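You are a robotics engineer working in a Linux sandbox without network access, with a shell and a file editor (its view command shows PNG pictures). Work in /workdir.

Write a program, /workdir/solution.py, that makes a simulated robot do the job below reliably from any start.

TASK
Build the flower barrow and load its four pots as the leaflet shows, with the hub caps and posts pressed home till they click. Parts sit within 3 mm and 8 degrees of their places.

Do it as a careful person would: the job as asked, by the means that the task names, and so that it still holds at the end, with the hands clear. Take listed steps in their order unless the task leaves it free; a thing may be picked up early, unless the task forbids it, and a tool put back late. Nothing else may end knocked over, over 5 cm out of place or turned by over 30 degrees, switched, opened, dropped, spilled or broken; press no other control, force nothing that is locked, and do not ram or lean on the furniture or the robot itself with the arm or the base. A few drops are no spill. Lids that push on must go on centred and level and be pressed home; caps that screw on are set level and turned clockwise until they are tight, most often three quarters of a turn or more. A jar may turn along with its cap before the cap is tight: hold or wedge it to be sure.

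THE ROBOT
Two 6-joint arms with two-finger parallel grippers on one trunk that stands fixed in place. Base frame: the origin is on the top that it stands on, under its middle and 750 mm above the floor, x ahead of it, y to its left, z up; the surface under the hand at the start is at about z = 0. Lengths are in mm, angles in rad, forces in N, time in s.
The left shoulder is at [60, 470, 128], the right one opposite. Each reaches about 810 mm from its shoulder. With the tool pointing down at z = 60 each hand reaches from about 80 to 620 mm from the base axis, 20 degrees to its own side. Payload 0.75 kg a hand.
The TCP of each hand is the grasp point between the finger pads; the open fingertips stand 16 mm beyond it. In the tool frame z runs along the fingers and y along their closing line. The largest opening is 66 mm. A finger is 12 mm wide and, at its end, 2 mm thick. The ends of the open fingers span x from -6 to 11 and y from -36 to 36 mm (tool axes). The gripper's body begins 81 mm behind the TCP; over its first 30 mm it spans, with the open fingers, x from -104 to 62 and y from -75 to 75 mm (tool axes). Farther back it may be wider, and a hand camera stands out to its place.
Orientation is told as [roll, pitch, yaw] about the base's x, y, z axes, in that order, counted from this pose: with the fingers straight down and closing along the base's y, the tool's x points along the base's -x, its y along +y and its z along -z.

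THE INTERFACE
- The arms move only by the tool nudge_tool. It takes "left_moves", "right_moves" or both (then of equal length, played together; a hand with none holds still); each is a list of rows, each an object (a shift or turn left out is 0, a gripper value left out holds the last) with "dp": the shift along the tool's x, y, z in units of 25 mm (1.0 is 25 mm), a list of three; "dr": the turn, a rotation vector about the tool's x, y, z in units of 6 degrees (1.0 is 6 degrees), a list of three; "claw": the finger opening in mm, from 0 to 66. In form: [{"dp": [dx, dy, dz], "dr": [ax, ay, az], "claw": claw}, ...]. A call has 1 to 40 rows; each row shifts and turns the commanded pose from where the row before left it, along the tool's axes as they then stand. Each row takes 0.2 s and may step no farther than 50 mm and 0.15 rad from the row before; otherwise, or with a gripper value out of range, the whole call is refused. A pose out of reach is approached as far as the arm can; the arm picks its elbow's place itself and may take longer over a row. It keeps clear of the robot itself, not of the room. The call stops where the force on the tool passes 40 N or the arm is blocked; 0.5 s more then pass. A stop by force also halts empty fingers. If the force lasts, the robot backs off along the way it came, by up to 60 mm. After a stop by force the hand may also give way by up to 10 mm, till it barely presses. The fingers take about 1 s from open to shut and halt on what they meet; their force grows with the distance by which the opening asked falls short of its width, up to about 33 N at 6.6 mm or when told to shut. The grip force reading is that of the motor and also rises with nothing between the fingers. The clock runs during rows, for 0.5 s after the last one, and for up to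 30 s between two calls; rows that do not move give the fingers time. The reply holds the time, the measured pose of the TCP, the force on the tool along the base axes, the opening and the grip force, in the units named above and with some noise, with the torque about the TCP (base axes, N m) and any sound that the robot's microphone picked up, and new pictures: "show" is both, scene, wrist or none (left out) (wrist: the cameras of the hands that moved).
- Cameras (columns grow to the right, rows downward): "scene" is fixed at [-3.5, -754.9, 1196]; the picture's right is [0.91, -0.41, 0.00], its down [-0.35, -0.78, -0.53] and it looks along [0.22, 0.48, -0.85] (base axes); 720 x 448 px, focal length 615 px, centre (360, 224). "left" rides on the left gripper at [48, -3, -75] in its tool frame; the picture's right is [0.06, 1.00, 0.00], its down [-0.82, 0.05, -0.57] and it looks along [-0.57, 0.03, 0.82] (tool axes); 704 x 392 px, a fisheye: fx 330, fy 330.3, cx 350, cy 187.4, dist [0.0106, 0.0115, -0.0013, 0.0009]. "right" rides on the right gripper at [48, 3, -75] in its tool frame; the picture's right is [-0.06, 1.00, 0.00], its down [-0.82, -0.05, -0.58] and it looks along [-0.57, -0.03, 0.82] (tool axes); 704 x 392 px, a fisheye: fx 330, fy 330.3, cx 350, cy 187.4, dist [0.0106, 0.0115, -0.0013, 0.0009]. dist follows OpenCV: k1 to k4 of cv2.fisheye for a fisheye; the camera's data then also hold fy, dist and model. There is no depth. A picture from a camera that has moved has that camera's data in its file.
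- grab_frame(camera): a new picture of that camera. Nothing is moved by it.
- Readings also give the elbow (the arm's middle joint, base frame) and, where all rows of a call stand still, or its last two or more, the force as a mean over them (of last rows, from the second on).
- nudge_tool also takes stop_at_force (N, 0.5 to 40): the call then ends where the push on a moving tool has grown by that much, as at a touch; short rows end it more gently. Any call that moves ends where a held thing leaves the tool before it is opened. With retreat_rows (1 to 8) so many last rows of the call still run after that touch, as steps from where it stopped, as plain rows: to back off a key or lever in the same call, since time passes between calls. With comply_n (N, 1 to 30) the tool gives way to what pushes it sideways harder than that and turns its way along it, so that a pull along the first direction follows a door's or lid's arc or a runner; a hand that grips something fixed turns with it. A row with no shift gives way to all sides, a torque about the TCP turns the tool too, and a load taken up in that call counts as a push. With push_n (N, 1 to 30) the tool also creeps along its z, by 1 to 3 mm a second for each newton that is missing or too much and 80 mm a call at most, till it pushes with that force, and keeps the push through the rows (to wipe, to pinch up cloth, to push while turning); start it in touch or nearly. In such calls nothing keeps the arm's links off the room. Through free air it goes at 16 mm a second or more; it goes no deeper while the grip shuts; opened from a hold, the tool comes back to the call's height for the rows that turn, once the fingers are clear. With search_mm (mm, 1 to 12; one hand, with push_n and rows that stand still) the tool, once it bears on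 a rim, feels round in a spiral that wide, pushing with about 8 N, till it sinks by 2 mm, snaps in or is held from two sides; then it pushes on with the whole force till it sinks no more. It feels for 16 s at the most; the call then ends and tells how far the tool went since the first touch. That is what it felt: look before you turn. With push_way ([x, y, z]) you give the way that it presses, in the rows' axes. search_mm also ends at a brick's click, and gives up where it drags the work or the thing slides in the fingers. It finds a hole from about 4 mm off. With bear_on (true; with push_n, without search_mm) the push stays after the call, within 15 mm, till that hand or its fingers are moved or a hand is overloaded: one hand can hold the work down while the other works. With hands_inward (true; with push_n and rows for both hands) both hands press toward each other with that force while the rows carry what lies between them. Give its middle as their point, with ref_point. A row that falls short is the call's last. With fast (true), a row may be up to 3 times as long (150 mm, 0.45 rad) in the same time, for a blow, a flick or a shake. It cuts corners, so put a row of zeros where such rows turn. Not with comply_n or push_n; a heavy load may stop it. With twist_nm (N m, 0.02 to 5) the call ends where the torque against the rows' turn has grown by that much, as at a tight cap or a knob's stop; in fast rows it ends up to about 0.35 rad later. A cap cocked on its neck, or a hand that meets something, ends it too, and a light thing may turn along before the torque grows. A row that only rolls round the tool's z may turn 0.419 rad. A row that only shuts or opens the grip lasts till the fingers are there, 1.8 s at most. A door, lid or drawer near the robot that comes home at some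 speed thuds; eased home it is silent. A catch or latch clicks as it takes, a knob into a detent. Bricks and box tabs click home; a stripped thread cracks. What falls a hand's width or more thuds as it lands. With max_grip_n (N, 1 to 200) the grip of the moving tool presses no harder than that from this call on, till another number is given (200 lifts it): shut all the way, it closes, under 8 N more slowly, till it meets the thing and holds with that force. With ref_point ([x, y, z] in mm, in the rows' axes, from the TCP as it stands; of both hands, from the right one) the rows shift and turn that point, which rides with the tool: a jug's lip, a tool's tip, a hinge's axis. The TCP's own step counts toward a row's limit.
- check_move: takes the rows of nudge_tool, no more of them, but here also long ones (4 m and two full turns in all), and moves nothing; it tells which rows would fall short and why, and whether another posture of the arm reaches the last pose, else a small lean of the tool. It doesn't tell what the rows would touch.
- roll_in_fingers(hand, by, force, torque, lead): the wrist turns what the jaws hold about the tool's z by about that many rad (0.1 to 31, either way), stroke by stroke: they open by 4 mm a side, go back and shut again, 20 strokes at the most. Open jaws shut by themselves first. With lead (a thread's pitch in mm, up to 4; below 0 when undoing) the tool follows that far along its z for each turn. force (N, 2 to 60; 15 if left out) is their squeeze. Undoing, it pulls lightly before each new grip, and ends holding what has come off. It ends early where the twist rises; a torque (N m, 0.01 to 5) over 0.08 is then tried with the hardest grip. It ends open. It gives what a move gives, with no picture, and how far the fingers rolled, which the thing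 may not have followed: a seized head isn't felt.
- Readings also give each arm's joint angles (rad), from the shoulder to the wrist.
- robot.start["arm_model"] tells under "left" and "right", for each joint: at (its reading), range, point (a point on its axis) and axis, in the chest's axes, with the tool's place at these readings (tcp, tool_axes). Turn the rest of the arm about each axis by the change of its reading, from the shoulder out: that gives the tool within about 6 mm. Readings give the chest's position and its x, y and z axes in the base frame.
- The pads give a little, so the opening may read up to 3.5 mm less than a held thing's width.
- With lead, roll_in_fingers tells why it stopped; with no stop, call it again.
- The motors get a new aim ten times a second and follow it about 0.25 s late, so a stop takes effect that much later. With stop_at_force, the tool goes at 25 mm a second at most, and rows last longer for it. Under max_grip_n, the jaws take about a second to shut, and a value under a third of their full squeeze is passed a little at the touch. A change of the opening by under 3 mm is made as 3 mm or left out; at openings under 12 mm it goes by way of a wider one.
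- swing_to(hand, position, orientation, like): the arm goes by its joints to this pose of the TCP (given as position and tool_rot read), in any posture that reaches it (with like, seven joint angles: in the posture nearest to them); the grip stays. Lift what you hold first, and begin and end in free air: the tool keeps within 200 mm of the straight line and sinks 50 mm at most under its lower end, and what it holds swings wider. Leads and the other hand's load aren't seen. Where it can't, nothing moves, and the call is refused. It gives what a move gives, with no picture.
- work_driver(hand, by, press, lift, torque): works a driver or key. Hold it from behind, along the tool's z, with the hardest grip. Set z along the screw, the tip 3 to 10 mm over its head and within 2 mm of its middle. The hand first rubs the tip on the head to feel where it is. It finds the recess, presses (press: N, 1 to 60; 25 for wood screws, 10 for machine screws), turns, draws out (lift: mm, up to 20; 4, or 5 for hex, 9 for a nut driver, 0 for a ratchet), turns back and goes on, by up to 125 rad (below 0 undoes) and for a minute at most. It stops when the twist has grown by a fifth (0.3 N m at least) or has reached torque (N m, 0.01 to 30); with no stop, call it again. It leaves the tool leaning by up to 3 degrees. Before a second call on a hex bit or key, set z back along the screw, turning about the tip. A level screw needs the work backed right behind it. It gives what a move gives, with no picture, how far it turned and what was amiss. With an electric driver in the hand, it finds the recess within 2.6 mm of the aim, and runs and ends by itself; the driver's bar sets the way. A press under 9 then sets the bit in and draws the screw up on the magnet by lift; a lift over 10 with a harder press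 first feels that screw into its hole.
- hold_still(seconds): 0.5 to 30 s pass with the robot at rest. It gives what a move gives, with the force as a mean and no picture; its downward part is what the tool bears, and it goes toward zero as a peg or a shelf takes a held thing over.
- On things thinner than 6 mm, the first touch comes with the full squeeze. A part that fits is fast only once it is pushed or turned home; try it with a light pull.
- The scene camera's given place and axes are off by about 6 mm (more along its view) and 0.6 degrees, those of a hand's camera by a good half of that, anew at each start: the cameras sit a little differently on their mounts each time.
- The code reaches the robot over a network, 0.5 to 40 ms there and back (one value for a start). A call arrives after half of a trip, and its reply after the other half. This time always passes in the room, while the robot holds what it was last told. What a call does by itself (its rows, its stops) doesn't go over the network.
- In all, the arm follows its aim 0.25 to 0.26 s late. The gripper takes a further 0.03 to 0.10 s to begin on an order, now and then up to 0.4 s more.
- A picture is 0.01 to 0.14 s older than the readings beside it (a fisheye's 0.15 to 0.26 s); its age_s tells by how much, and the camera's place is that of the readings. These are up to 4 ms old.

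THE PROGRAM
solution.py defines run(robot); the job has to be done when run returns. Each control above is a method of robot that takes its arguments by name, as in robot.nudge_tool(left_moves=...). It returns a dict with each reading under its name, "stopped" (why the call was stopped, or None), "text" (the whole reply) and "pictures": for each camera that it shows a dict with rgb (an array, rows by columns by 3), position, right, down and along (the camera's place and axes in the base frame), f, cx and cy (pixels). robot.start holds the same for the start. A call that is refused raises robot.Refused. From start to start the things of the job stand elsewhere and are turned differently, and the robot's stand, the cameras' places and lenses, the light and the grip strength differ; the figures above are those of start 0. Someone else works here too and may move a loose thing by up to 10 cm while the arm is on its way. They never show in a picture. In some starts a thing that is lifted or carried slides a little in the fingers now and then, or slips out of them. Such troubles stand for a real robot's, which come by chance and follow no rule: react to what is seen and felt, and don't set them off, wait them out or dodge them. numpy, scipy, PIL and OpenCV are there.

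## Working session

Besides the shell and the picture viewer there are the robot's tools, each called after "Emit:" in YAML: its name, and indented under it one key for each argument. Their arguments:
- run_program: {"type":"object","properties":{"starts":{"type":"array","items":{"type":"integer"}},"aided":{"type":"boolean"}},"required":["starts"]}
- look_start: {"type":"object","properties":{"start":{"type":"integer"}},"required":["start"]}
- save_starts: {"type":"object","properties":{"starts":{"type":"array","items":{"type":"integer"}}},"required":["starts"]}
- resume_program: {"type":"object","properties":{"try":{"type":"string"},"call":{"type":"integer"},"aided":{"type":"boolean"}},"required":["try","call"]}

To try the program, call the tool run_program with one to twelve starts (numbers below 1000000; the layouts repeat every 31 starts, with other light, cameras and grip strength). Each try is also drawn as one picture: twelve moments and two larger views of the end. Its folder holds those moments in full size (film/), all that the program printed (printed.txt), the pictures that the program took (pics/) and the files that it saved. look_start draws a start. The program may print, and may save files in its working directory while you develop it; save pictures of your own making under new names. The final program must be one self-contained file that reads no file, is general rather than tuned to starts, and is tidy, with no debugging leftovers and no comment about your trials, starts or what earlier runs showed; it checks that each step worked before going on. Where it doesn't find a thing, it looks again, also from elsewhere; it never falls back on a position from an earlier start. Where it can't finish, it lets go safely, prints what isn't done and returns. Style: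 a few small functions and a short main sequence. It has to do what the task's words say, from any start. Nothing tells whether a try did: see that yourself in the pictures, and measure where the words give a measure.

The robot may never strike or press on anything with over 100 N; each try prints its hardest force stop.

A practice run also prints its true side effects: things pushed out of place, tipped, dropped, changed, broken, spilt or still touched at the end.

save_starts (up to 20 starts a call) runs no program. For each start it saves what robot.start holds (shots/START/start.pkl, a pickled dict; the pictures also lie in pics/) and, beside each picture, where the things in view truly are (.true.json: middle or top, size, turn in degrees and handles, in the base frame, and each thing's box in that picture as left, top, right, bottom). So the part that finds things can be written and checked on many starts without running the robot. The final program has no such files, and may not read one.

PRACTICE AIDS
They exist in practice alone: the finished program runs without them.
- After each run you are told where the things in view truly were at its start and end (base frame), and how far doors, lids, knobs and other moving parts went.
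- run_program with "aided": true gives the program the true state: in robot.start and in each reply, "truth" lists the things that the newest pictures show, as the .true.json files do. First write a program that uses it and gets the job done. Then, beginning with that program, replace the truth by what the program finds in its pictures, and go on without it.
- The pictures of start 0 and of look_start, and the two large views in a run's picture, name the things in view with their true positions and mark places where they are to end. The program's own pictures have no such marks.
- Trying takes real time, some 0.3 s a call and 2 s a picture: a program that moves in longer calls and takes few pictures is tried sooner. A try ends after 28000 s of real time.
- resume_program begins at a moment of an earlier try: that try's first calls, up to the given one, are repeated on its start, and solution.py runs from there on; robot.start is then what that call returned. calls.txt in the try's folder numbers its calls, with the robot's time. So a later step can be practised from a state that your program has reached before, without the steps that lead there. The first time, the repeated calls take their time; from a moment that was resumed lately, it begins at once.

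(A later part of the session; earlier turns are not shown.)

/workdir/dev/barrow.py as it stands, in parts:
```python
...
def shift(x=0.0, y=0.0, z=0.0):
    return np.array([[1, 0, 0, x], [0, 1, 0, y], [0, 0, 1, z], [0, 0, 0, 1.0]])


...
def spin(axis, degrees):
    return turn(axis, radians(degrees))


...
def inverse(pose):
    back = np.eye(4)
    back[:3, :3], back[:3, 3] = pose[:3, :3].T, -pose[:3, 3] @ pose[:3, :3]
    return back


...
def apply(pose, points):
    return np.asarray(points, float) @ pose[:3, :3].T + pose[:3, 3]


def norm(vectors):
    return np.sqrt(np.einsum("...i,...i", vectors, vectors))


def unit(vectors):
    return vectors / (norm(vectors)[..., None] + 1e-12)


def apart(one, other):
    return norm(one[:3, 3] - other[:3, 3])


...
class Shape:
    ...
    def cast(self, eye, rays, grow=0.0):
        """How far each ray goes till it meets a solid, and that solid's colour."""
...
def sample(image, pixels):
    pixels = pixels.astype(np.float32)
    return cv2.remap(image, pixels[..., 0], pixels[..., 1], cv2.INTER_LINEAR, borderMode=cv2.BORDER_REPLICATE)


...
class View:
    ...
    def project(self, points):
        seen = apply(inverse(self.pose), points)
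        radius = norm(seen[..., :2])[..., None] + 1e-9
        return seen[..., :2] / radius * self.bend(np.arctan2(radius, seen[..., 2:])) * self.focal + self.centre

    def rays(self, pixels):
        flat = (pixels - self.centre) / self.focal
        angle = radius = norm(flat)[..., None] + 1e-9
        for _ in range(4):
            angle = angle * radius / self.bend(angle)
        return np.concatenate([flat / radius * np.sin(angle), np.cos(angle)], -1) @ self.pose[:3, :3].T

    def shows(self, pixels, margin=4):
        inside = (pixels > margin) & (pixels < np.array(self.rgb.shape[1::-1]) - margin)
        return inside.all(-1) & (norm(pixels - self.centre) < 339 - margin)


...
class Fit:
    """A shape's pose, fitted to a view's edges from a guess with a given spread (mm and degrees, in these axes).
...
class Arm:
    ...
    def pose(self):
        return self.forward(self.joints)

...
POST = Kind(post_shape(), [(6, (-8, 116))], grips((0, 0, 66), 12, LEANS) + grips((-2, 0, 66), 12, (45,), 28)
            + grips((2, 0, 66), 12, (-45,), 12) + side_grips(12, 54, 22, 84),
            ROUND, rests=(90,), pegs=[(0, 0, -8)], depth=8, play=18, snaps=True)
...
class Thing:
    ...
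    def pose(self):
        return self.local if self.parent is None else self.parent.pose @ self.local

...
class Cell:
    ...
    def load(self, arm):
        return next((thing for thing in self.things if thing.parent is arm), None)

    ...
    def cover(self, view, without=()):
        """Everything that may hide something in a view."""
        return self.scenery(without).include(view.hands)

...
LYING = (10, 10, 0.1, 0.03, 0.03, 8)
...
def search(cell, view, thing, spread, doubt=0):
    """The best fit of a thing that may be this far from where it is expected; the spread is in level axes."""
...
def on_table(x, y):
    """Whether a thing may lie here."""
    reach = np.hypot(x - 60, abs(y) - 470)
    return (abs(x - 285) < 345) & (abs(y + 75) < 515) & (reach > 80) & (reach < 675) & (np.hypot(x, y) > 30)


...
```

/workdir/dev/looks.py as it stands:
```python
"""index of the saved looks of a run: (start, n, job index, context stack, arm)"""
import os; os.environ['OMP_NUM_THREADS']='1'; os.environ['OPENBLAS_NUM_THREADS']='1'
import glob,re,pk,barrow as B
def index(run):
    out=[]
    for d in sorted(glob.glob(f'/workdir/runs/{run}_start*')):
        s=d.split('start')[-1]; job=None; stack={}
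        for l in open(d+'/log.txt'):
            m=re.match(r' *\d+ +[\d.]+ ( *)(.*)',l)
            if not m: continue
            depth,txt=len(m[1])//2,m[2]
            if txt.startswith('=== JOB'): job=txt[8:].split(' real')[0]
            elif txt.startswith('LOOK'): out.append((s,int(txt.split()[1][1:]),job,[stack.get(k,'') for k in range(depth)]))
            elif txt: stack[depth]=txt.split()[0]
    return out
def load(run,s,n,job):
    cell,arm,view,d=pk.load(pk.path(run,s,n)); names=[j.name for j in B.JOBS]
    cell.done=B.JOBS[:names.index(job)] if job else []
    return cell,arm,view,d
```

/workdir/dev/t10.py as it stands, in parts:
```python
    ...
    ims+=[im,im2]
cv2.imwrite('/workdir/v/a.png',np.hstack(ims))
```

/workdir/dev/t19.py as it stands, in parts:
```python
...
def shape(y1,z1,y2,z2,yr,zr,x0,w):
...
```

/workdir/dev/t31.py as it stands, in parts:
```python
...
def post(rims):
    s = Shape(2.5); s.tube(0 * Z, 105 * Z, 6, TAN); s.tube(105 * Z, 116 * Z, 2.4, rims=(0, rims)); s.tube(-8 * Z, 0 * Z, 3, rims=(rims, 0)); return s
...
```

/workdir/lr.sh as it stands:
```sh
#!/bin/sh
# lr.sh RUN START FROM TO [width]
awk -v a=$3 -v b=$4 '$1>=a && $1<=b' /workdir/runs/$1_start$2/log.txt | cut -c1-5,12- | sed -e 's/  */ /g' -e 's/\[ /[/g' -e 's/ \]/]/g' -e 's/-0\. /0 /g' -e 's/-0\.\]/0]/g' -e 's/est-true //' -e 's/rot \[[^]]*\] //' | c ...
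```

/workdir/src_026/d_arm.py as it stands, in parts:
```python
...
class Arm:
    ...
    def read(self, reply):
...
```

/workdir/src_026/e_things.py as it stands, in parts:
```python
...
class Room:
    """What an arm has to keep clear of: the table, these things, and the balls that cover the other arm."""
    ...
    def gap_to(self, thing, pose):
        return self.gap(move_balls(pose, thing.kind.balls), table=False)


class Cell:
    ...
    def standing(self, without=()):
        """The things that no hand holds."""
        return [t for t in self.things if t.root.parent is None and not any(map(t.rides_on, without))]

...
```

```bash
cd /workdir/dev; cat > bars.py <<'E'
from barrow import *
def free_sight(cell, view, things):
    height, width = view.rgb.shape[:2]
    pixels = np.dstack(np.meshgrid(np.arange(1.5, width, 4), np.arange(1.5, height, 4))).reshape(-1, 2)
    depth, known = cell.cover(view, things).cast(view.pose[:3, 3], view.rays(pixels), 1.5)
    depth = np.minimum(depth, 2000) * view.shows(pixels, 6)
    return [cv2.resize(m.reshape(height // 4, -1).astype(np.float32), (width, height), interpolation=cv2.INTER_NEAREST) for m in (depth, known)]

P=dict(k=0.25,pen=0.6,inner=0.0,seg=11,floorpen=1)
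def bars(cell, view, post, floor, depth=None):
    """Where a view shows two long edges that end as those of a post on this floor would: (likeness, place)."""
    centre, found = shift(*view.pose[:2, 3], floor + 6), []
    x, y = np.meshgrid(*[np.arange(-420, 420, 1.5)] * 2)
    spots = apply(centre, np.dstack([x, y, 0 * x]))
    pixels = view.project(spots)
    free = view.shows(pixels) & (sample(depth, pixels) > norm(spots - view.pose[:3, 3]) + 1)
    image = np.dstack([np.log(sample(view.rgb, pixels) + 20), cv2.erode(np.float32(free), np.ones((5, 5)))])
    for angle in range(0, 180, 3):
        turned = cv2.warpAffine(image, cv2.getRotationMatrix2D((280, 280), angle, 1), (560, 560))
        slope = cv2.blur(cv2.Sobel(turned[..., :3], cv2.CV_32F, 0, 1), (P['seg'], 1))
        edge = cv2.dilate(np.tanh(np.sqrt((slope ** 2).sum(2)) / P['k']/4), np.ones((3, 1)))
        sides = np.roll(edge, 4, 0), np.roll(edge, -4, 0)
        both = cv2.blur(np.sqrt(sides[0] * sides[1]) * turned[..., 3], (67, 1))
        onward = cv2.blur(np.maximum(*sides), (21, 1))
        _, score, _, (i, j) = cv2.minMaxLoc(both - P['pen'] / 2 * (np.roll(onward, 52, 1) + np.roll(onward, -52, 1)))
        found.append((score, centre @ spin("z", angle) @ shift(1.5 * i - 420, 1.5 * j - 420, -6) @ spin("z", 90)))
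    return found
E
cat > t38.py <<'E'
import looks,barrow as B,numpy as np,sys,pk,pickle,time,bars,collections
from barrow import *
for a in sys.argv[1:]:
    k,v=a.split('='); bars.P[k]=eval(v)
L=[o for o in pickle.load(open('posts.pkl','rb')) if o[6]]
T=[];Fa=[]; per=collections.defaultdict(list); t0=time.time(); cnt=collections.Counter()
for run,s,n,job,ex,fi,tr in L:
    if ex: continue
    key=(run,s,job)
    if cnt[key]>=9: continue
    cell,arm,view,d=looks.load(run,s,n,job); p=cell[job]
    c=np.array(tr['centre']); eye=view.pose[:3,3]; ax=np.array([-np.sin(np.radians(tr['yaw'])),np.cos(np.radians(tr['yaw'])),0])
    depth=bars.free_sight(cell,view,[p])[0]
    px=view.project(c[None]); vis=view.shows(px,25)[0] and sample(depth,px[None])[0,0]>norm(c-eye)-5 and norm(c-eye)<480
    cnt[key]+=1 if vis else 0.4
    f=bars.bars(cell,view,p,0,depth)
    hit=[x for x in f if norm(x[1][:2,3]-c[:2])<(25 if c[2]<10 else 45)]; fal=[x for x in f if norm(x[1][:2,3]-c[:2])>60 and on_table(*x[1][:2,3])]
    h=max(hit,key=first,default=(0,None)); fm=max(fal,key=first,default=(0,None))
    Fa.append(fm[0])
    if vis: T.append(h[0]); per[key+(int(c[2]),tr['tilt'])].append('%d:%.2f/%.2f'%(n,h[0],fm[0]))
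for k,v in per.items(): print(*k,*v)
print('true',np.percentile(T,[10,25,50,75,90]).round(2),len(T),'false',np.percentile(Fa,[10,25,50,75,90,97]).round(2),len(Fa),'%.2fs'%((time.time()-t0)/len(Fa)))
E
timeout 550 python t38.py | cut -c1-200 | sed 's/\[0. /[/' 
```

```text
024 15 post 1 6 90 98:0.77/0.82 100:0.84/0.52 101:0.67/0.68 103:0.80/0.80 105:0.81/0.00 107:0.69/0.47 109:0.69/0.72
025 100 post 1 6 90 208:0.64/0.73 210:0.72/0.65 214:0.61/0.00
025 102 post 2 58 92 254:0.62/0.74 255:0.00/0.67 256:0.00/0.56 257:0.18/0.57 258:0.00/0.73 259:0.40/0.34 263:0.24/0.41 265:0.45/0.69
025 103 post 1 19 105 158:0.00/0.68 176:0.37/0.46 178:0.00/0.71
026 108 post 1 6 90 32:0.59/0.64 33:0.78/0.60 36:0.81/0.52 51:0.66/0.57
026 111 post 1 6 90 70:0.63/0.63 73:0.62/0.65 81:0.60/0.64 82:0.69/0.47 83:0.40/0.48 90:0.67/0.68 91:0.75/0.60
026 113 post 2 26 90 39:0.00/0.69 68:0.00/0.54
026 114 post 1 6 90 33:0.00/0.66 41:0.00/0.43 42:0.00/0.87 50:0.68/0.74 51:0.49/0.00 58:0.34/0.52 60:0.00/0.72
026 114 post 2 22 109 93:0.59/0.27 100:0.49/0.61 101:0.00/0.00 104:0.29/0.50 106:0.00/0.41 107:0.58/0.51
026 116 post 2 21 107 42:0.00/0.56 43:0.40/0.84
026 116 post 2 20 106 49:0.00/0.86 51:0.00/0.65 52:0.39/0.67
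026 116 post 2 6 90 89:0.68/0.67 90:0.72/0.56
026 117 post 1 6 90 31:0.68/0.84 32:0.00/0.87 34:0.74/0.71 35:0.43/0.90
026 119 post 1 6 90 36:0.71/0.48
026 119 post 2 6 90 49:0.41/0.68 50:0.00/0.56 56:0.74/0.65 57:0.66/0.67 64:0.57/0.66 69:0.56/0.65 76:0.77/0.24 81:0.61/0.66
true [ 0.  0.6 0.7 0.8] 67 false [0.4 0.5 0.7 0.7 0.8 0.9] 163 0.90s
```

```bash
cd /workdir/dev; cat > t39.py <<'E'
import looks,barrow as B,numpy as np,sys,pk,pickle,time,bars,collections,cv2
from barrow import *
tiles=[]
for a in sys.argv[1:]:
    run,s,n,job=a.split(','); job='post '+job
    cell,arm,view,d=looks.load(run,s,int(n),job); p=cell[job]; depth=bars.free_sight(cell,view,[p])[0]
    f=sorted(bars.bars(cell,view,p,0,depth),key=first,reverse=True); img=view.picture['rgb'][...,::-1].copy(); seen=[]
    for sc,pl in f:
        if any(apart(pl,q)<30 for q in seen) or not on_table(*pl[:2,3]): continue
        seen.append(pl); px=view.project(apply(pl,np.array([(-9,-52,6),(-9,52,6),(9,52,6),(9,-52,6)]))).astype(np.int32)
        cv2.polylines(img,[px],True,(0,0,255),1); cv2.putText(img,'%.2f'%sc,tuple(px[0].tolist()),0,0.5,(255,0,0),2)
        if len(seen)==4: break
    tiles.append(img)
cv2.imwrite('/workdir/v/a.png',np.vstack([np.hstack(tiles[i:i+2]) for i in range(0,len(tiles),2)]))
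E
python t39.py 024,15,98,1 026,114,33,1 026,114,42,1 026,117,35,1 026,119,49,2 026,111,70,1
```

```text
(no output)
```

View /workdir/v/a.png

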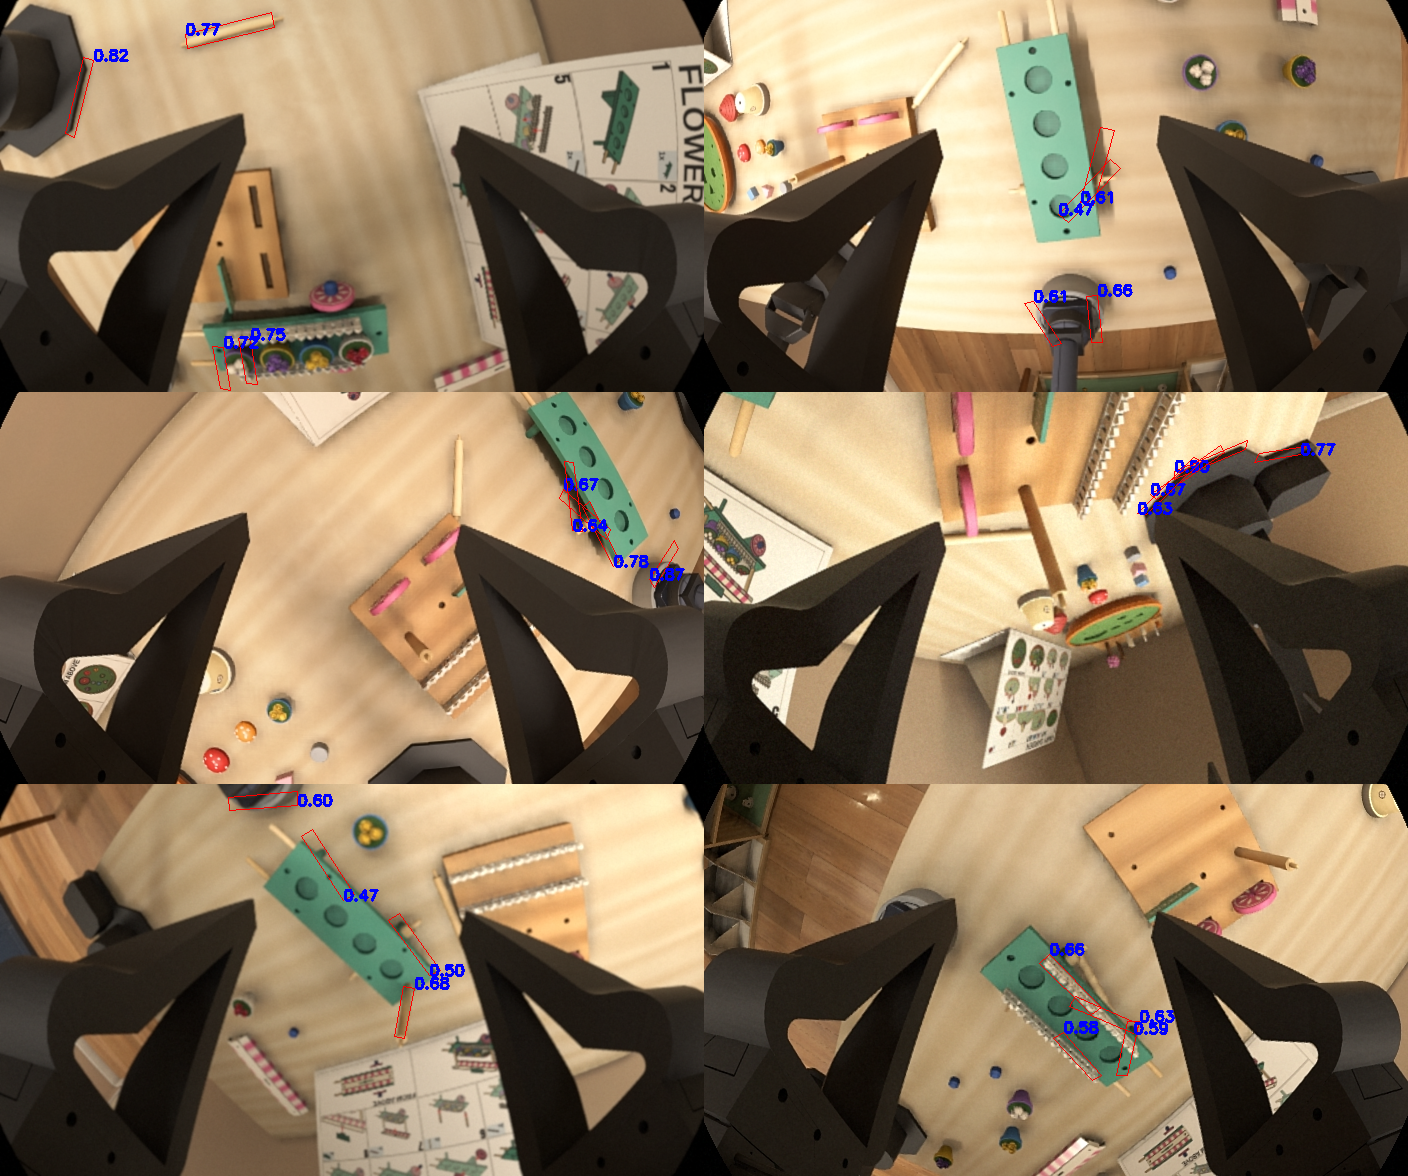

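```bash
cd /workdir/dev; python - <<'E'
s=open('bars.py').read()
i=s.index('def bars(')
s=s[:i]+'''def bars(cell, view, post, floor, depth=None):
    """Where a view shows two long edges that end as those of a post on this floor would: (likeness, place)."""
    centre, found = shift(*view.pose[:2, 3], floor + 6), []
    x, y = np.meshgrid(*[np.arange(-420, 420, 1.5)] * 2)
    spots = apply(centre, np.dstack([x, y, 0 * x]))
    pixels = view.project(spots)
    free = view.shows(pixels) & (sample(depth, pixels) > norm(spots - view.pose[:3, 3]) + 1) & on_table(*spots.T[:2]).T
    wood = sample(cv2.add(view.tints[PALE], view.tints[TAN]), pixels) / np.float32(255)
    image = np.dstack([np.log(sample(view.rgb, pixels) + 20), cv2.erode(wood * free, np.ones((P['er'], P['er'])))])
    for angle in range(0, 180, 3):
        turned = cv2.warpAffine(image, cv2.getRotationMatrix2D((280, 280), angle, 1), (560, 560))
        slope = cv2.blur(cv2.Sobel(turned[..., :3], cv2.CV_32F, 0, 1), (P['seg'], 1))
        edge = np.tanh(np.sqrt((slope ** 2).sum(2)) / P['k']/4)
        if P['sharp']: edge = np.maximum(edge - P['sharp'] * cv2.erode(edge, np.ones((9, 1))), 0)
        edge = cv2.dilate(edge, np.ones((3, 1)))
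        sides = np.roll(edge, 4, 0), np.roll(edge, -4, 0)
        both = cv2.blur(np.sqrt(sides[0] * sides[1]) * turned[..., 3], (67, 1))
        onward = cv2.blur(np.maximum(*sides)*(turned[...,3]*P['om']+1-P['om']), (21, 1))
        sc=both - P['pen'] / 2 * (np.roll(onward, 52, 1) + np.roll(onward, -52, 1))
        for _ in range(2):
            _, score, _, (i, j) = cv2.minMaxLoc(sc); sc[max(0,j-12):j+12,max(0,i-50):i+50]=0
            found.append((score, centre @ spin("z", angle) @ shift(1.5 * i - 420, 1.5 * j - 420, -6) @ spin("z", 90)))
    return found
'''
s=s.replace("floorpen=1)","er=3,sharp=0,om=0)")
open('bars.py','w').write(s)
t=open('t38.py').read().replace("p=cell[job]\n","p=cell[job]; cell['body'].lost=False\n")
open('t38.py','w').write(t)
t=open('t39.py').read().replace("p=cell[job];","p=cell[job]; cell['body'].lost=False;")
open('t39.py','w').write(t)
E
(timeout 550 python t38.py k=0.15 om=0.7 > /tmp/b.txt &  timeout 550 python t38.py om=0.7 > /tmp/a.txt; wait); cut -c1-200 /tmp/a.txt; tail -1 /tmp/b.txt
```

```text
024 15 post 1 6 90 98:0.76/0.64 100:0.82/0.66 101:0.66/0.45 103:0.79/0.44 105:0.81/0.39 107:0.71/0.30 109:0.82/0.44
025 100 post 1 6 90 208:0.81/0.60 210:0.72/0.35 214:0.65/0.34
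025 102 post 2 58 92 254:0.48/0.55 255:0.45/0.52 256:0.37/0.56 257:0.28/0.77 258:0.59/0.59 259:0.43/0.51 263:0.30/0.56 265:0.44/0.60
025 103 post 1 19 105 158:0.59/0.62 176:0.60/0.51 178:0.58/0.49
026 108 post 1 6 90 32:0.78/0.63 33:0.78/0.57 36:0.83/0.52 51:0.64/0.58
026 111 post 1 6 90 70:0.44/0.54 82:0.82/0.41 83:0.64/0.45 90:0.31/0.57 91:0.81/0.55 98:0.58/0.59
026 113 post 2 26 90 39:0.00/0.53 68:0.00/0.53
026 114 post 1 6 90 33:0.56/0.46 41:0.38/0.54 42:0.70/0.54 50:0.79/0.54 51:0.66/0.36 58:0.67/0.46 60:0.74/0.49
026 114 post 2 22 109 93:0.58/0.47 100:0.52/0.57 101:0.48/0.34 104:0.42/0.46 106:0.41/0.61 107:0.48/0.57
026 116 post 2 21 107 42:0.40/0.61 43:0.59/0.48
026 116 post 2 20 106 49:0.45/0.52 51:0.44/0.51 52:0.51/0.33
026 116 post 2 6 90 89:0.69/0.60 90:0.61/0.46
026 117 post 1 6 90 31:0.67/0.55 32:0.00/0.57 34:0.74/0.59 35:0.54/0.68
026 119 post 1 6 90 36:0.69/0.41
026 119 post 2 6 90 49:0.54/0.39 50:0.00/0.48 56:0.67/0.60 57:0.78/0.70 64:0.80/0.70 69:0.65/0.64 76:0.80/0.33 81:0.61/0.41
true [0.3 0.5 0.6 0.7 0.8] 66 false [0.4 0.5 0.5 0.6 0.7 0.7] 166 1.05s
true [0.4 0.6 0.7 0.8 0.8] 66 false [0.5 0.6 0.6 0.7 0.7 0.8] 166 1.06s
```

```bash
cd /workdir/dev; sed -i 's/om=0)/om=0.7)/' bars.py; python t39.py 024,15,98,1 026,114,41,1 025,102,257,2 026,117,35,1 026,119,57,2 026,116,42,2
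```

```text
(no output)
```

View /workdir/v/a.png

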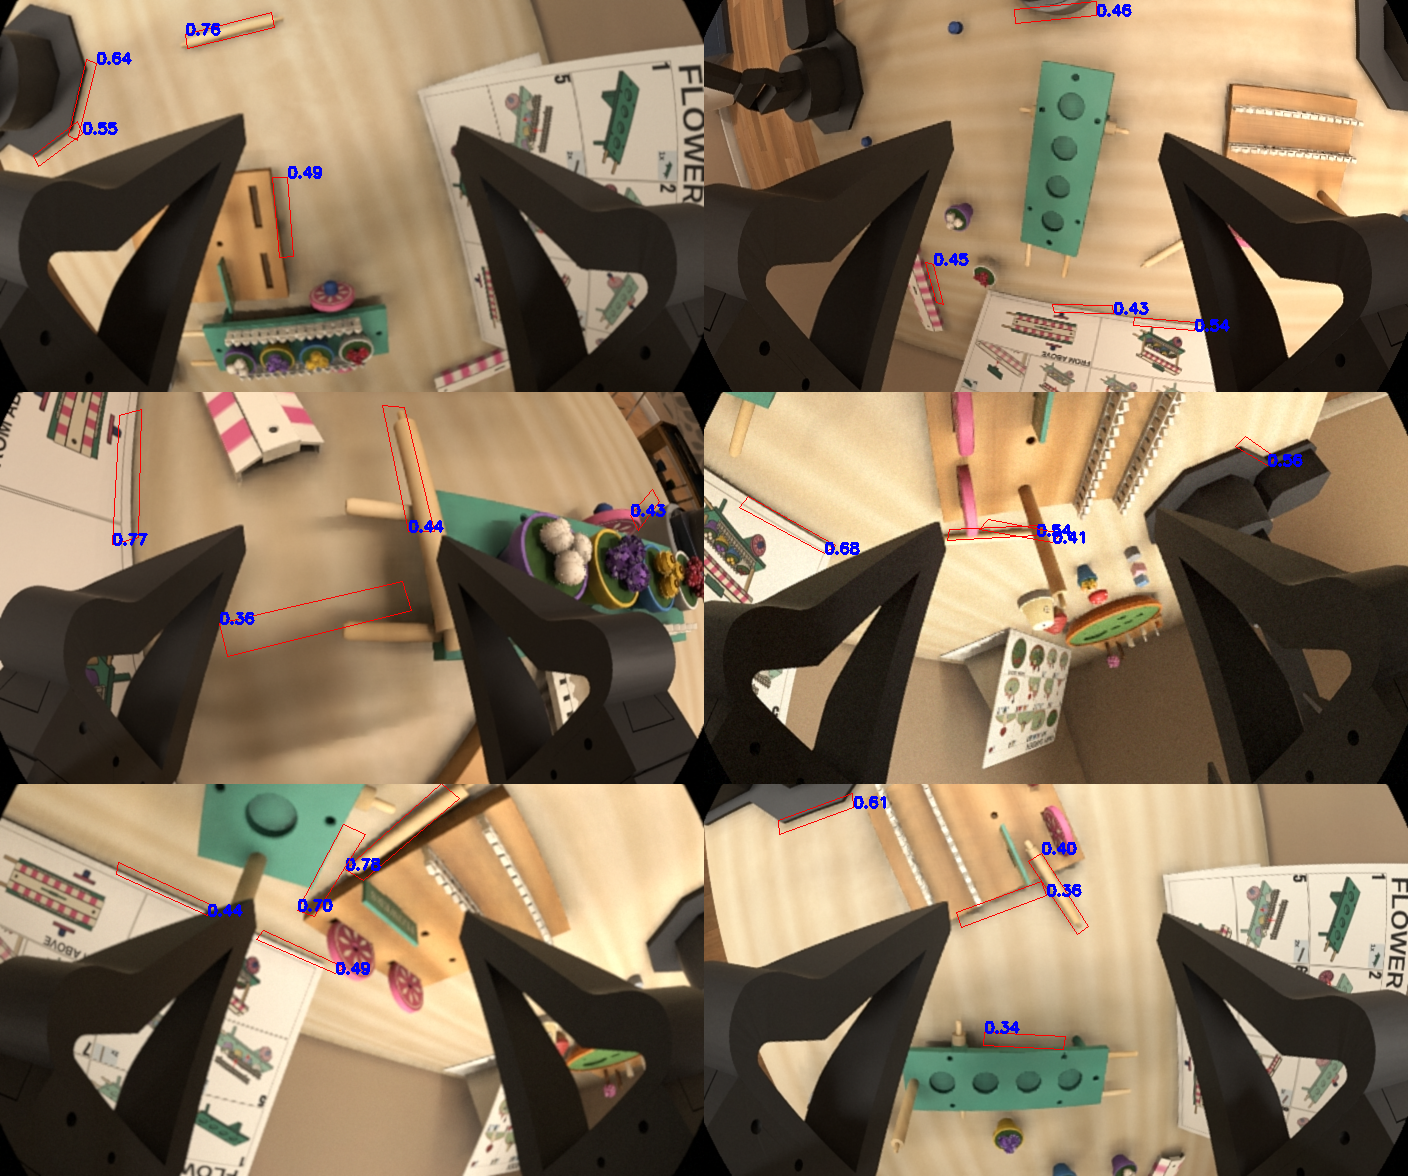

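```bash
cd /workdir/dev; cat > t40.py <<'E'
import looks,barrow as B,numpy as np,sys,pk,pickle,time,bars,collections,cv2
from barrow import *
L=[o for o in pickle.load(open('posts.pkl','rb')) if o[6]]; tiles=[]; cnt=collections.Counter()
for run,s,n,job,ex,fi,tr in L:
    key=(run,s,job,tr['centre'][2])
    if cnt[key]>=5: continue
    cell,arm,view,d=looks.load(run,s,n,job); p=cell[job]; cell['body'].lost=False
    c=np.array(tr['centre']); eye=view.pose[:3,3]
    if not view.shows(view.project(c[None]),35)[0] or norm(c-eye)>420: continue
    depth=bars.free_sight(cell,view,[p])[0]; px=view.project(c[None])
    if sample(depth,px[None])[0,0]<norm(c-eye)-5: continue
    cnt[key]+=1
    x,y=np.meshgrid(np.arange(-90,90,.72),np.arange(-28,28,.72)); P=shift(*c)@spin('z',tr['yaw']+90)
    t=sample(view.picture['rgb'][...,::-1],view.project(apply(P,np.dstack([x,y,0*x])))).copy()
    cv2.putText(t,'%s_%d d%d'%(s,n,norm(c-eye)),(2,12),0,0.4,(255,0,0),1); tiles.append(t)
while len(tiles)%6: tiles.append(tiles[0]*0)
cv2.imwrite('/workdir/v/a.png',np.vstack([np.hstack(tiles[i:i+6]) for i in range(0,len(tiles),6)]))
E
python t40.py
```

```text
(no output)
```

View /workdir/v/a.png

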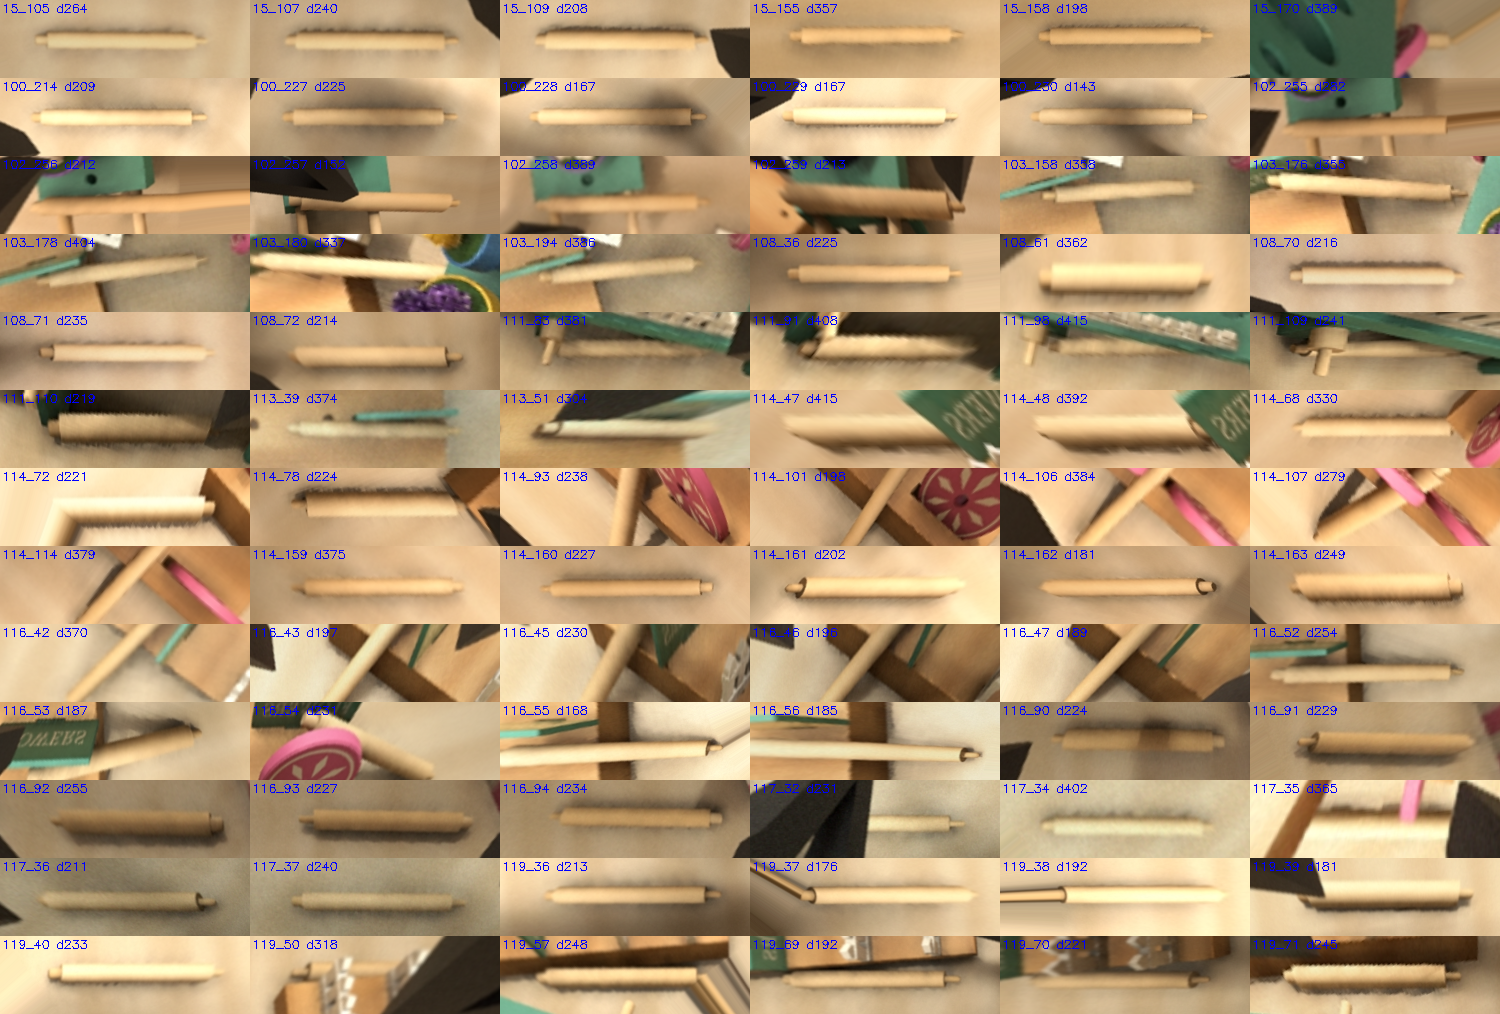

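```bash
cd /workdir; ./lr.sh 026 116 215 272 175 | grep -v -E "look_at|move |relax|claw|  offsets|search body|LOOK" | cut -c1-175 | head -60
```

```text
 215 search post 2 q 0.71 n 71 moved [-2. 1.1 11.9 -20.3 7.3 -1.4] [[-0.1 16.7 5.5] yaw 9.3 tilt 69.9/106]
 215 search post 2 q 0.55 n 29 moved [-4.2 2.9 2.2 -4.7 -3.1 0.5] [[13.4 14.6 -6.8] yaw -0.6 tilt 85.3/106]
 215 search post 2 q 0.67 n 89 moved [-7.6 -15. 16.3 -28.8 7. -5.2] [[4.3 19.3 -3.5] yaw 7.9 tilt 61.7/106]
 215 search post 2 q 0.71 n 75 moved [-2.5 -20.1 21. -21.6 2.7 0.1] [[1.8 26.8 -14.3] yaw 5.1 tilt 68.4/106]
 215 -> examined q 0.55 [342.3 165.3 5.9] [[7.2 10.5 -14.1] yaw 2.4 tilt 90.0/106] 7/0.55/t89 5/0.54/t89 -1/0.49/t90 last 19/0.54/t73
 215 -> found [342.3 165.3 5.9] [[7.2 10.5 -14.1] yaw 2.4 tilt 90.0/106]
 215 === JOB post 2 real 454s cpu 27s
 215 do_job post 2
 215 make_way post 2
 215 carry post 2
 216 take_hold left post 2 [0. 11. 25.5] 12
 219 search post 2 q 0.64 n 57 moved [0 0 0 0. 3.8 0.] [[3.9 9.3 -14.1] yaw 6.2 tilt 90.0/106]
 225 set_down left post 2 [81.8 -76.8 5.9]
 228 sight_load post 2 q 0.70 n 81 moved [0 3.5 -4. -15.1 0.1 0] [[9.9 -1. 1.8] yaw -2.9 tilt 74.9/105]
 228 TROUBLE the left arm can't go straight to its goal
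 228 recover
 235 sight_load post 2 q 0.72 n 83 moved [-0.1 0.1 0 0.7 0.1 0] [[9.5 2.4 1.1] yaw -3.0 tilt 75.6/105]
 235 survey body
 237 find body
 237 -> found [232.2 10.9 0] [[8.6 1.7 0] yaw 0.6 tilt 0.0/0]
 237 === JOB post 2 real 514s cpu 28s
 237 do_job post 2
 237 make_way post 2
 237 carry post 2
 237 hand_over post 2
 240 sight_load post 2 q 0.68 n 79 moved [0.1 -0.1 0. -0.1 0. -0.1] [[9.3 0.1 2.5] yaw -8.3 tilt 32.3/148]
 240 take_hold right post 2 [0. 1.1 77.5] 12
 242 search post 2 q 0.73 n 68 moved [0.8 -2. 0.5 -0.6 -0.5 -0.7] [[10. -0.7 2.7] yaw -9.2 tilt 31.5/148]
 248 withdraw left 24.1
 252 approach
 254 sight_load post 2 q 0.77 n 91 moved [0. -0.3 -0.7 -0.2 0.2 0] [[8.5 0.7 1.6] yaw 49.4 tilt 0.8/180]
 254 -> approach None offsets [1. 1.2 47.4]
 254 peck
 257 look
 258 sight_load post 2 q 0.77 n 91 moved [-0.1 -0.1 0. -0.1 0.1 0] [[8. 1.1 2.] yaw 49.5 tilt 0.5/179]
 258 -> look None offsets [-0.3 -0.8 12.8]
 263 offsets [-1. -0.5 1.] mateF [0.7 0. 0.1]
 264 PUSH r 7 moved [0. 0. 0.] F [0.5 3. 9.2]
 264 offsets [-1. -0.5 1.] mateF [1.2 0. 0.3]
 264 look
 265 sight_load post 2 q 0.80 n 94 moved [0.1 0.1 0. 0.1 -0.1 0.] [[8.8 0.6 2.3] yaw 49.4 tilt 0.7/180]
 265 -> look None offsets [-0.8 -0.3 1.3]
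 265 -> peck True offsets [-0.8 -0.3 1.3]
 265 push_home False
 266 PUSH r 18 moved [3.3 0.7 -2.] F [3.3 3.2 17.7]
 266 offsets [3.1 2.7 -0.7] mateF [0.9 -0.9 0.1]
 266 look
 267 sight_load post 2 q 0.73 n 85 moved [-2.6 -2.1 0.1 -1.8 2.2 -0.1] [[8.7 1.1 0.2] yaw 48.4 tilt 2.2/178]
 267 -> look None offsets [0.1 0.1 -0.8]
 268 PUSH r 23 moved [0.6 0 -13.3] F [3.1 2.3 19.9]
 268 offsets [0.9 1.2 -14.1] mateF [1.2 0.5 0.8]
 268 look
 269 sight_load post 2 q 0.71 n 74 moved [-2.4 -1.5 3.7 -1.3 2.1 0.] [[8. 0.8 -9.7] yaw 47.4 tilt 4.1/176]
 269 -> look None offsets [-1.3 -0.6 -10.5]
 269 TROUBLE the post 2 has missed its seat
 269 back_out
 271 -> back_out None offsets [-1.1 -0.9 11.8]
 271 recover
```

```bash
cd /workdir/dev; python - <<'E'
s=open('bars.py').read()
i=s.index('def bars(')
s=s[:i]+'''def bars(cell, view, post, floor, depth=None):
    """Where a view shows a pale bar between shadows, as a post that lies on this floor does: (likeness, place)."""
    centre, found = shift(*view.pose[:2, 3], floor + 6), []
    x, y = np.meshgrid(*[np.arange(-420, 420, 1.5)] * 2)
    spots = apply(centre, np.dstack([x, y, 0 * x]))
    pixels = view.project(spots)
    free = view.shows(pixels) & (sample(depth, pixels) > norm(spots - view.pose[:3, 3]) + 1) & on_table(*spots.T[:2]).T
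    wood = sample(cv2.add(view.tints[PALE], view.tints[TAN]), pixels) * free / 255
    image = np.float32(np.dstack([np.log(sample(view.rgb, pixels).sum(2) + 60), wood]))
    for angle in range(0, 180, 3):
        light, wood = cv2.split(cv2.warpAffine(image, cv2.getRotationMatrix2D((280, 280), angle, 1), (560, 560)))
        light = cv2.blur(light, (P['seg'], 1))
        top, shade = cv2.blur(light, (1, 3)), cv2.erode(light, np.ones((P['er'], 1)))
        ridge = np.tanh(np.maximum(top - np.maximum(np.roll(shade, P['w'], 0), np.roll(shade, -P['w'], 0)), 0) / P['k']) * wood
        onward = cv2.blur(cv2.dilate(ridge,np.ones((3,1))), (21, 1))
        sc = cv2.blur(ridge, (69, 1)) - P['pen'] / 2 * (np.roll(onward, 52, 1) + np.roll(onward, -52, 1))
        for _ in range(2):
            _, score, _, (i, j) = cv2.minMaxLoc(sc); sc[max(0,j-12):j+12,max(0,i-50):i+50]=0
            found.append((score, centre @ spin("z", angle) @ shift(1.5 * i - 420, 1.5 * j - 420, -6) @ spin("z", 90)))
    room=Room([t for t in cell.standing([post]) if t.kind in (LEAFLET,FOOT,STAND)])
    return [f for f in found if room.gap_to(post,f[1]@post.kind.rests[0])>0]
P.update(k=0.15,er=3,w=6,seg=9)
'''
open('bars.py','w').write(s)
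E
(timeout 550 python t38.py k=0.08 > /tmp/b.txt &  timeout 550 python t38.py > /tmp/a.txt; wait); cut -c1-200 /tmp/a.txt; tail -1 /tmp/b.txt
```

```text
024 15 post 1 6 90 98:0.77/0.44 100:0.69/0.36 101:0.67/0.43 103:0.74/0.61 105:0.80/0.30 107:0.73/0.27 109:0.53/0.25
025 100 post 1 6 90 208:0.50/0.29 210:0.76/0.25 214:0.71/0.34
025 102 post 2 58 92 254:0.00/0.61 255:0.50/0.29 256:0.31/0.24 257:0.38/0.54 258:0.72/0.41 259:0.33/0.49 263:0.28/0.38 265:0.59/0.33
025 103 post 1 19 105 158:0.72/0.34 176:0.70/0.68 178:0.67/0.33
026 108 post 1 6 90 32:0.69/0.39 33:0.83/0.43 36:0.93/0.45 51:0.69/0.31
026 111 post 1 6 90 70:0.61/0.34 82:0.99/0.48 83:0.74/0.30 90:0.40/0.32 91:0.97/0.41 98:0.44/0.26
026 113 post 2 26 90 39:0.00/0.40 68:0.00/0.43
026 114 post 1 6 90 33:0.52/0.32 41:0.37/0.27 42:0.75/0.54 50:0.86/0.31 51:0.39/0.46 58:0.73/0.32 60:0.40/0.26
026 114 post 2 22 109 93:0.35/0.44 100:0.26/0.25 101:0.44/0.37 104:0.19/0.27 106:0.34/0.22 107:0.18/0.26
026 116 post 2 21 107 42:0.43/0.32 43:0.25/0.21
026 116 post 2 20 106 49:0.48/0.19 51:0.49/0.25 52:0.46/0.23
026 116 post 2 6 90 89:0.78/0.52 90:0.38/0.39
026 117 post 1 6 90 31:0.85/0.55 32:0.33/0.35 34:0.76/0.84 35:0.40/0.22
026 119 post 1 6 90 36:0.96/0.32
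026 119 post 2 6 90 49:0.37/0.29 50:0.00/0.59 56:0.91/0.33 57:0.98/0.42 64:0.95/0.35 69:0.93/0.94 76:0.87/0.35 81:0.75/0.42
true [0.2 0.4 0.6 0.8 0.9] 66 false [0.2 0.3 0.4 0.5 0.6 0.7] 166 0.51s
true [0.3 0.5 0.7 0.9 1. ] 66 false [0.4 0.4 0.5 0.6 0.7 0.8] 166 0.52s
```

```bash
cd /workdir/dev; cat > t41.py <<'E'
import looks,barrow as B,numpy as np,sys,pk,pickle,time,bars,collections,cv2,re,glob
from barrow import *
L=[o for o in pickle.load(open('posts.pkl','rb')) if o[6]]; tiles=[]
groups=[]; prev=None
for o in L:
    if o[0]=='026' and o[4] and o[6]['centre'][2]<9:
        if prev and prev[1]==o[1] and prev[2]==o[2]-1 and len(groups[-1])<4: groups[-1].append(o)
        else: groups.append([o])
        prev=o
for g in groups:
    run,s,n,job,_,_,tr=g[-1]; LL=[looks.load(run,s,o[2],job) for o in g]; cell=LL[-1][0]; p=cell[job]; cell['body'].lost=False
    c=np.array(tr['centre']); 
    if norm(apply(p.pose,(0,0,54))-c)>40: continue
    views=[l[2] for l in LL]; res=[]
    for flip in (0,180):
        start=shift(*c[:2])@spin('z',tr['yaw']+flip)@POST.rests[0]; row=[]
        for v in views:
            p.local=start; f=search(cell,v,p,LYING,8); 
            p.local=f.pose; fs=[Fit(v,POST.shape,f.pose@shift(z=dz),LYING,cell.cover(v,[p]),(3,2,2),inverse(f.pose)@shift(*f.pose[:3,3])) for dz in (-6,-3,0,3,6)]
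            f2=max(fs,key=lambda f:f.balance); row.append((int(f.balance),int(f2.balance),round(f2.quality,2)))
        res.append(row)
    print(s,[o[2] for o in g],'tilts',[int(np.degrees(np.arccos(unit(v.pose[:3,3]-c)[2]))) for v in views]); print('  ',res[0]); print('  ',res[1])
    v=max(views,key=lambda v:unit(v.pose[:3,3]-c)[2]); x,y=np.meshgrid(np.arange(-90,90,.3),np.arange(-18,18,.3)); P=shift(*c[:2])@spin('z',tr['yaw'])@POST.rests[0]
    t=sample(v.picture['rgb'][...,::-1],v.project(apply(P,np.dstack([y,0*x,x+54])))).copy(); cv2.putText(t,'%s %d'%(s,g[0][2]),(2,12),0,0.5,(255,0,0),1); tiles.append(t)
cv2.imwrite('/workdir/v/a.png',np.vstack(tiles))
E
python t41.py | sed 's/np.float64//g'
```

```text
108 [71, 72, 73, 74] tilts [29, 46, 49, 50]
   [(12, 11, (0.58)), (-4, -1, (0.49)), (0, -1, (0.49)), (-8, -4, (0.47))]
   [(14, 15, (0.62)), (1, 3, (0.52)), (3, 3, (0.53)), (-5, -5, (0.46))]
108 [127, 128, 129, 130] tilts [56, 55, 54, 48]
   [(31, 34, (0.76)), (13, 14, (0.61)), (3, -1, (0.49)), (14, 14, (0.62))]
   [(45, 45, (0.84)), (3, -2, (0.48)), (2, -2, (0.48)), (14, 10, (0.58))]
108 [156, 157, 158, 159] tilts [54, 57, 51, 50]
   [(19, 11, (0.59)), (33, 33, (0.75)), (2, 1, (0.51)), (27, 27, (0.72))]
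   [(20, 17, (0.64)), (47, 47, (0.85)), (-3, -1, (0.49)), (24, 24, (0.69))]
111 [109, 110, 111, 112] tilts [52, 54, 53, 50]
   [(7, 10, (0.65)), (14, 24, (0.7)), (37, 41, (0.85)), (15, 9, (0.59))]
   [(15, 14, (0.7)), (22, 31, (0.76)), (37, 34, (0.78)), (14, 11, (0.6))]
114 [78, 79, 80, 81] tilts [51, 54, 54, 48]
   [(0, 1, (0.51)), (15, 7, (0.57)), (34, 34, (0.75)), (36, 33, (0.78))]
   [(5, 4, (0.53)), (11, 8, (0.57)), (17, 22, (0.67)), (20, 39, (0.86))]
114 [161, 162, 163, 164] tilts [54, 53, 56, 54]
   [(-1, 2, (0.52)), (5, 5, (0.54)), (45, 42, (0.82)), (42, 39, (0.78))]
   [(0, 1, (0.51)), (-4, 2, (0.52)), (42, 38, (0.79)), (26, 32, (0.73))]
116 [91, 92, 93, 94] tilts [51, 51, 35, 34]
   [(24, 39, (0.81)), (-11, 4, (0.53)), (33, 56, (0.94)), (-2, 15, (0.62))]
   [(28, 40, (0.82)), (25, 29, (0.74)), (28, 43, (0.83)), (-9, 4, (0.53))]
117 [36, 37, 38, 39] tilts [48, 23, 47, 47]
   [(2, 11, (0.59)), (14, 13, (0.6)), (1, 7, (0.56)), (13, 20, (0.68))]
   [(4, 8, (0.56)), (13, 13, (0.6)), (3, 11, (0.59)), (10, 12, (0.6))]
119 [37, 38, 39, 40] tilts [44, 45, 50, 34]
   [(27, 29, (0.79)), (6, 5, (0.55)), (-12, -8, (0.43)), (8, 6, (0.55))]
   [(31, 35, (0.8)), (29, 30, (0.84)), (-7, -6, (0.44)), (0, 1, (0.51))]
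119 [77, 78, 79, 80] tilts [43, 49, 52, 45]
   [(2, 4, (0.54)), (32, 32, (0.77)), (2, 2, (0.56)), (22, 21, (0.74))]
   [(9, 6, (0.55)), (37, 37, (0.8)), (8, 6, (0.88)), (2, 21, (0.79))]
```

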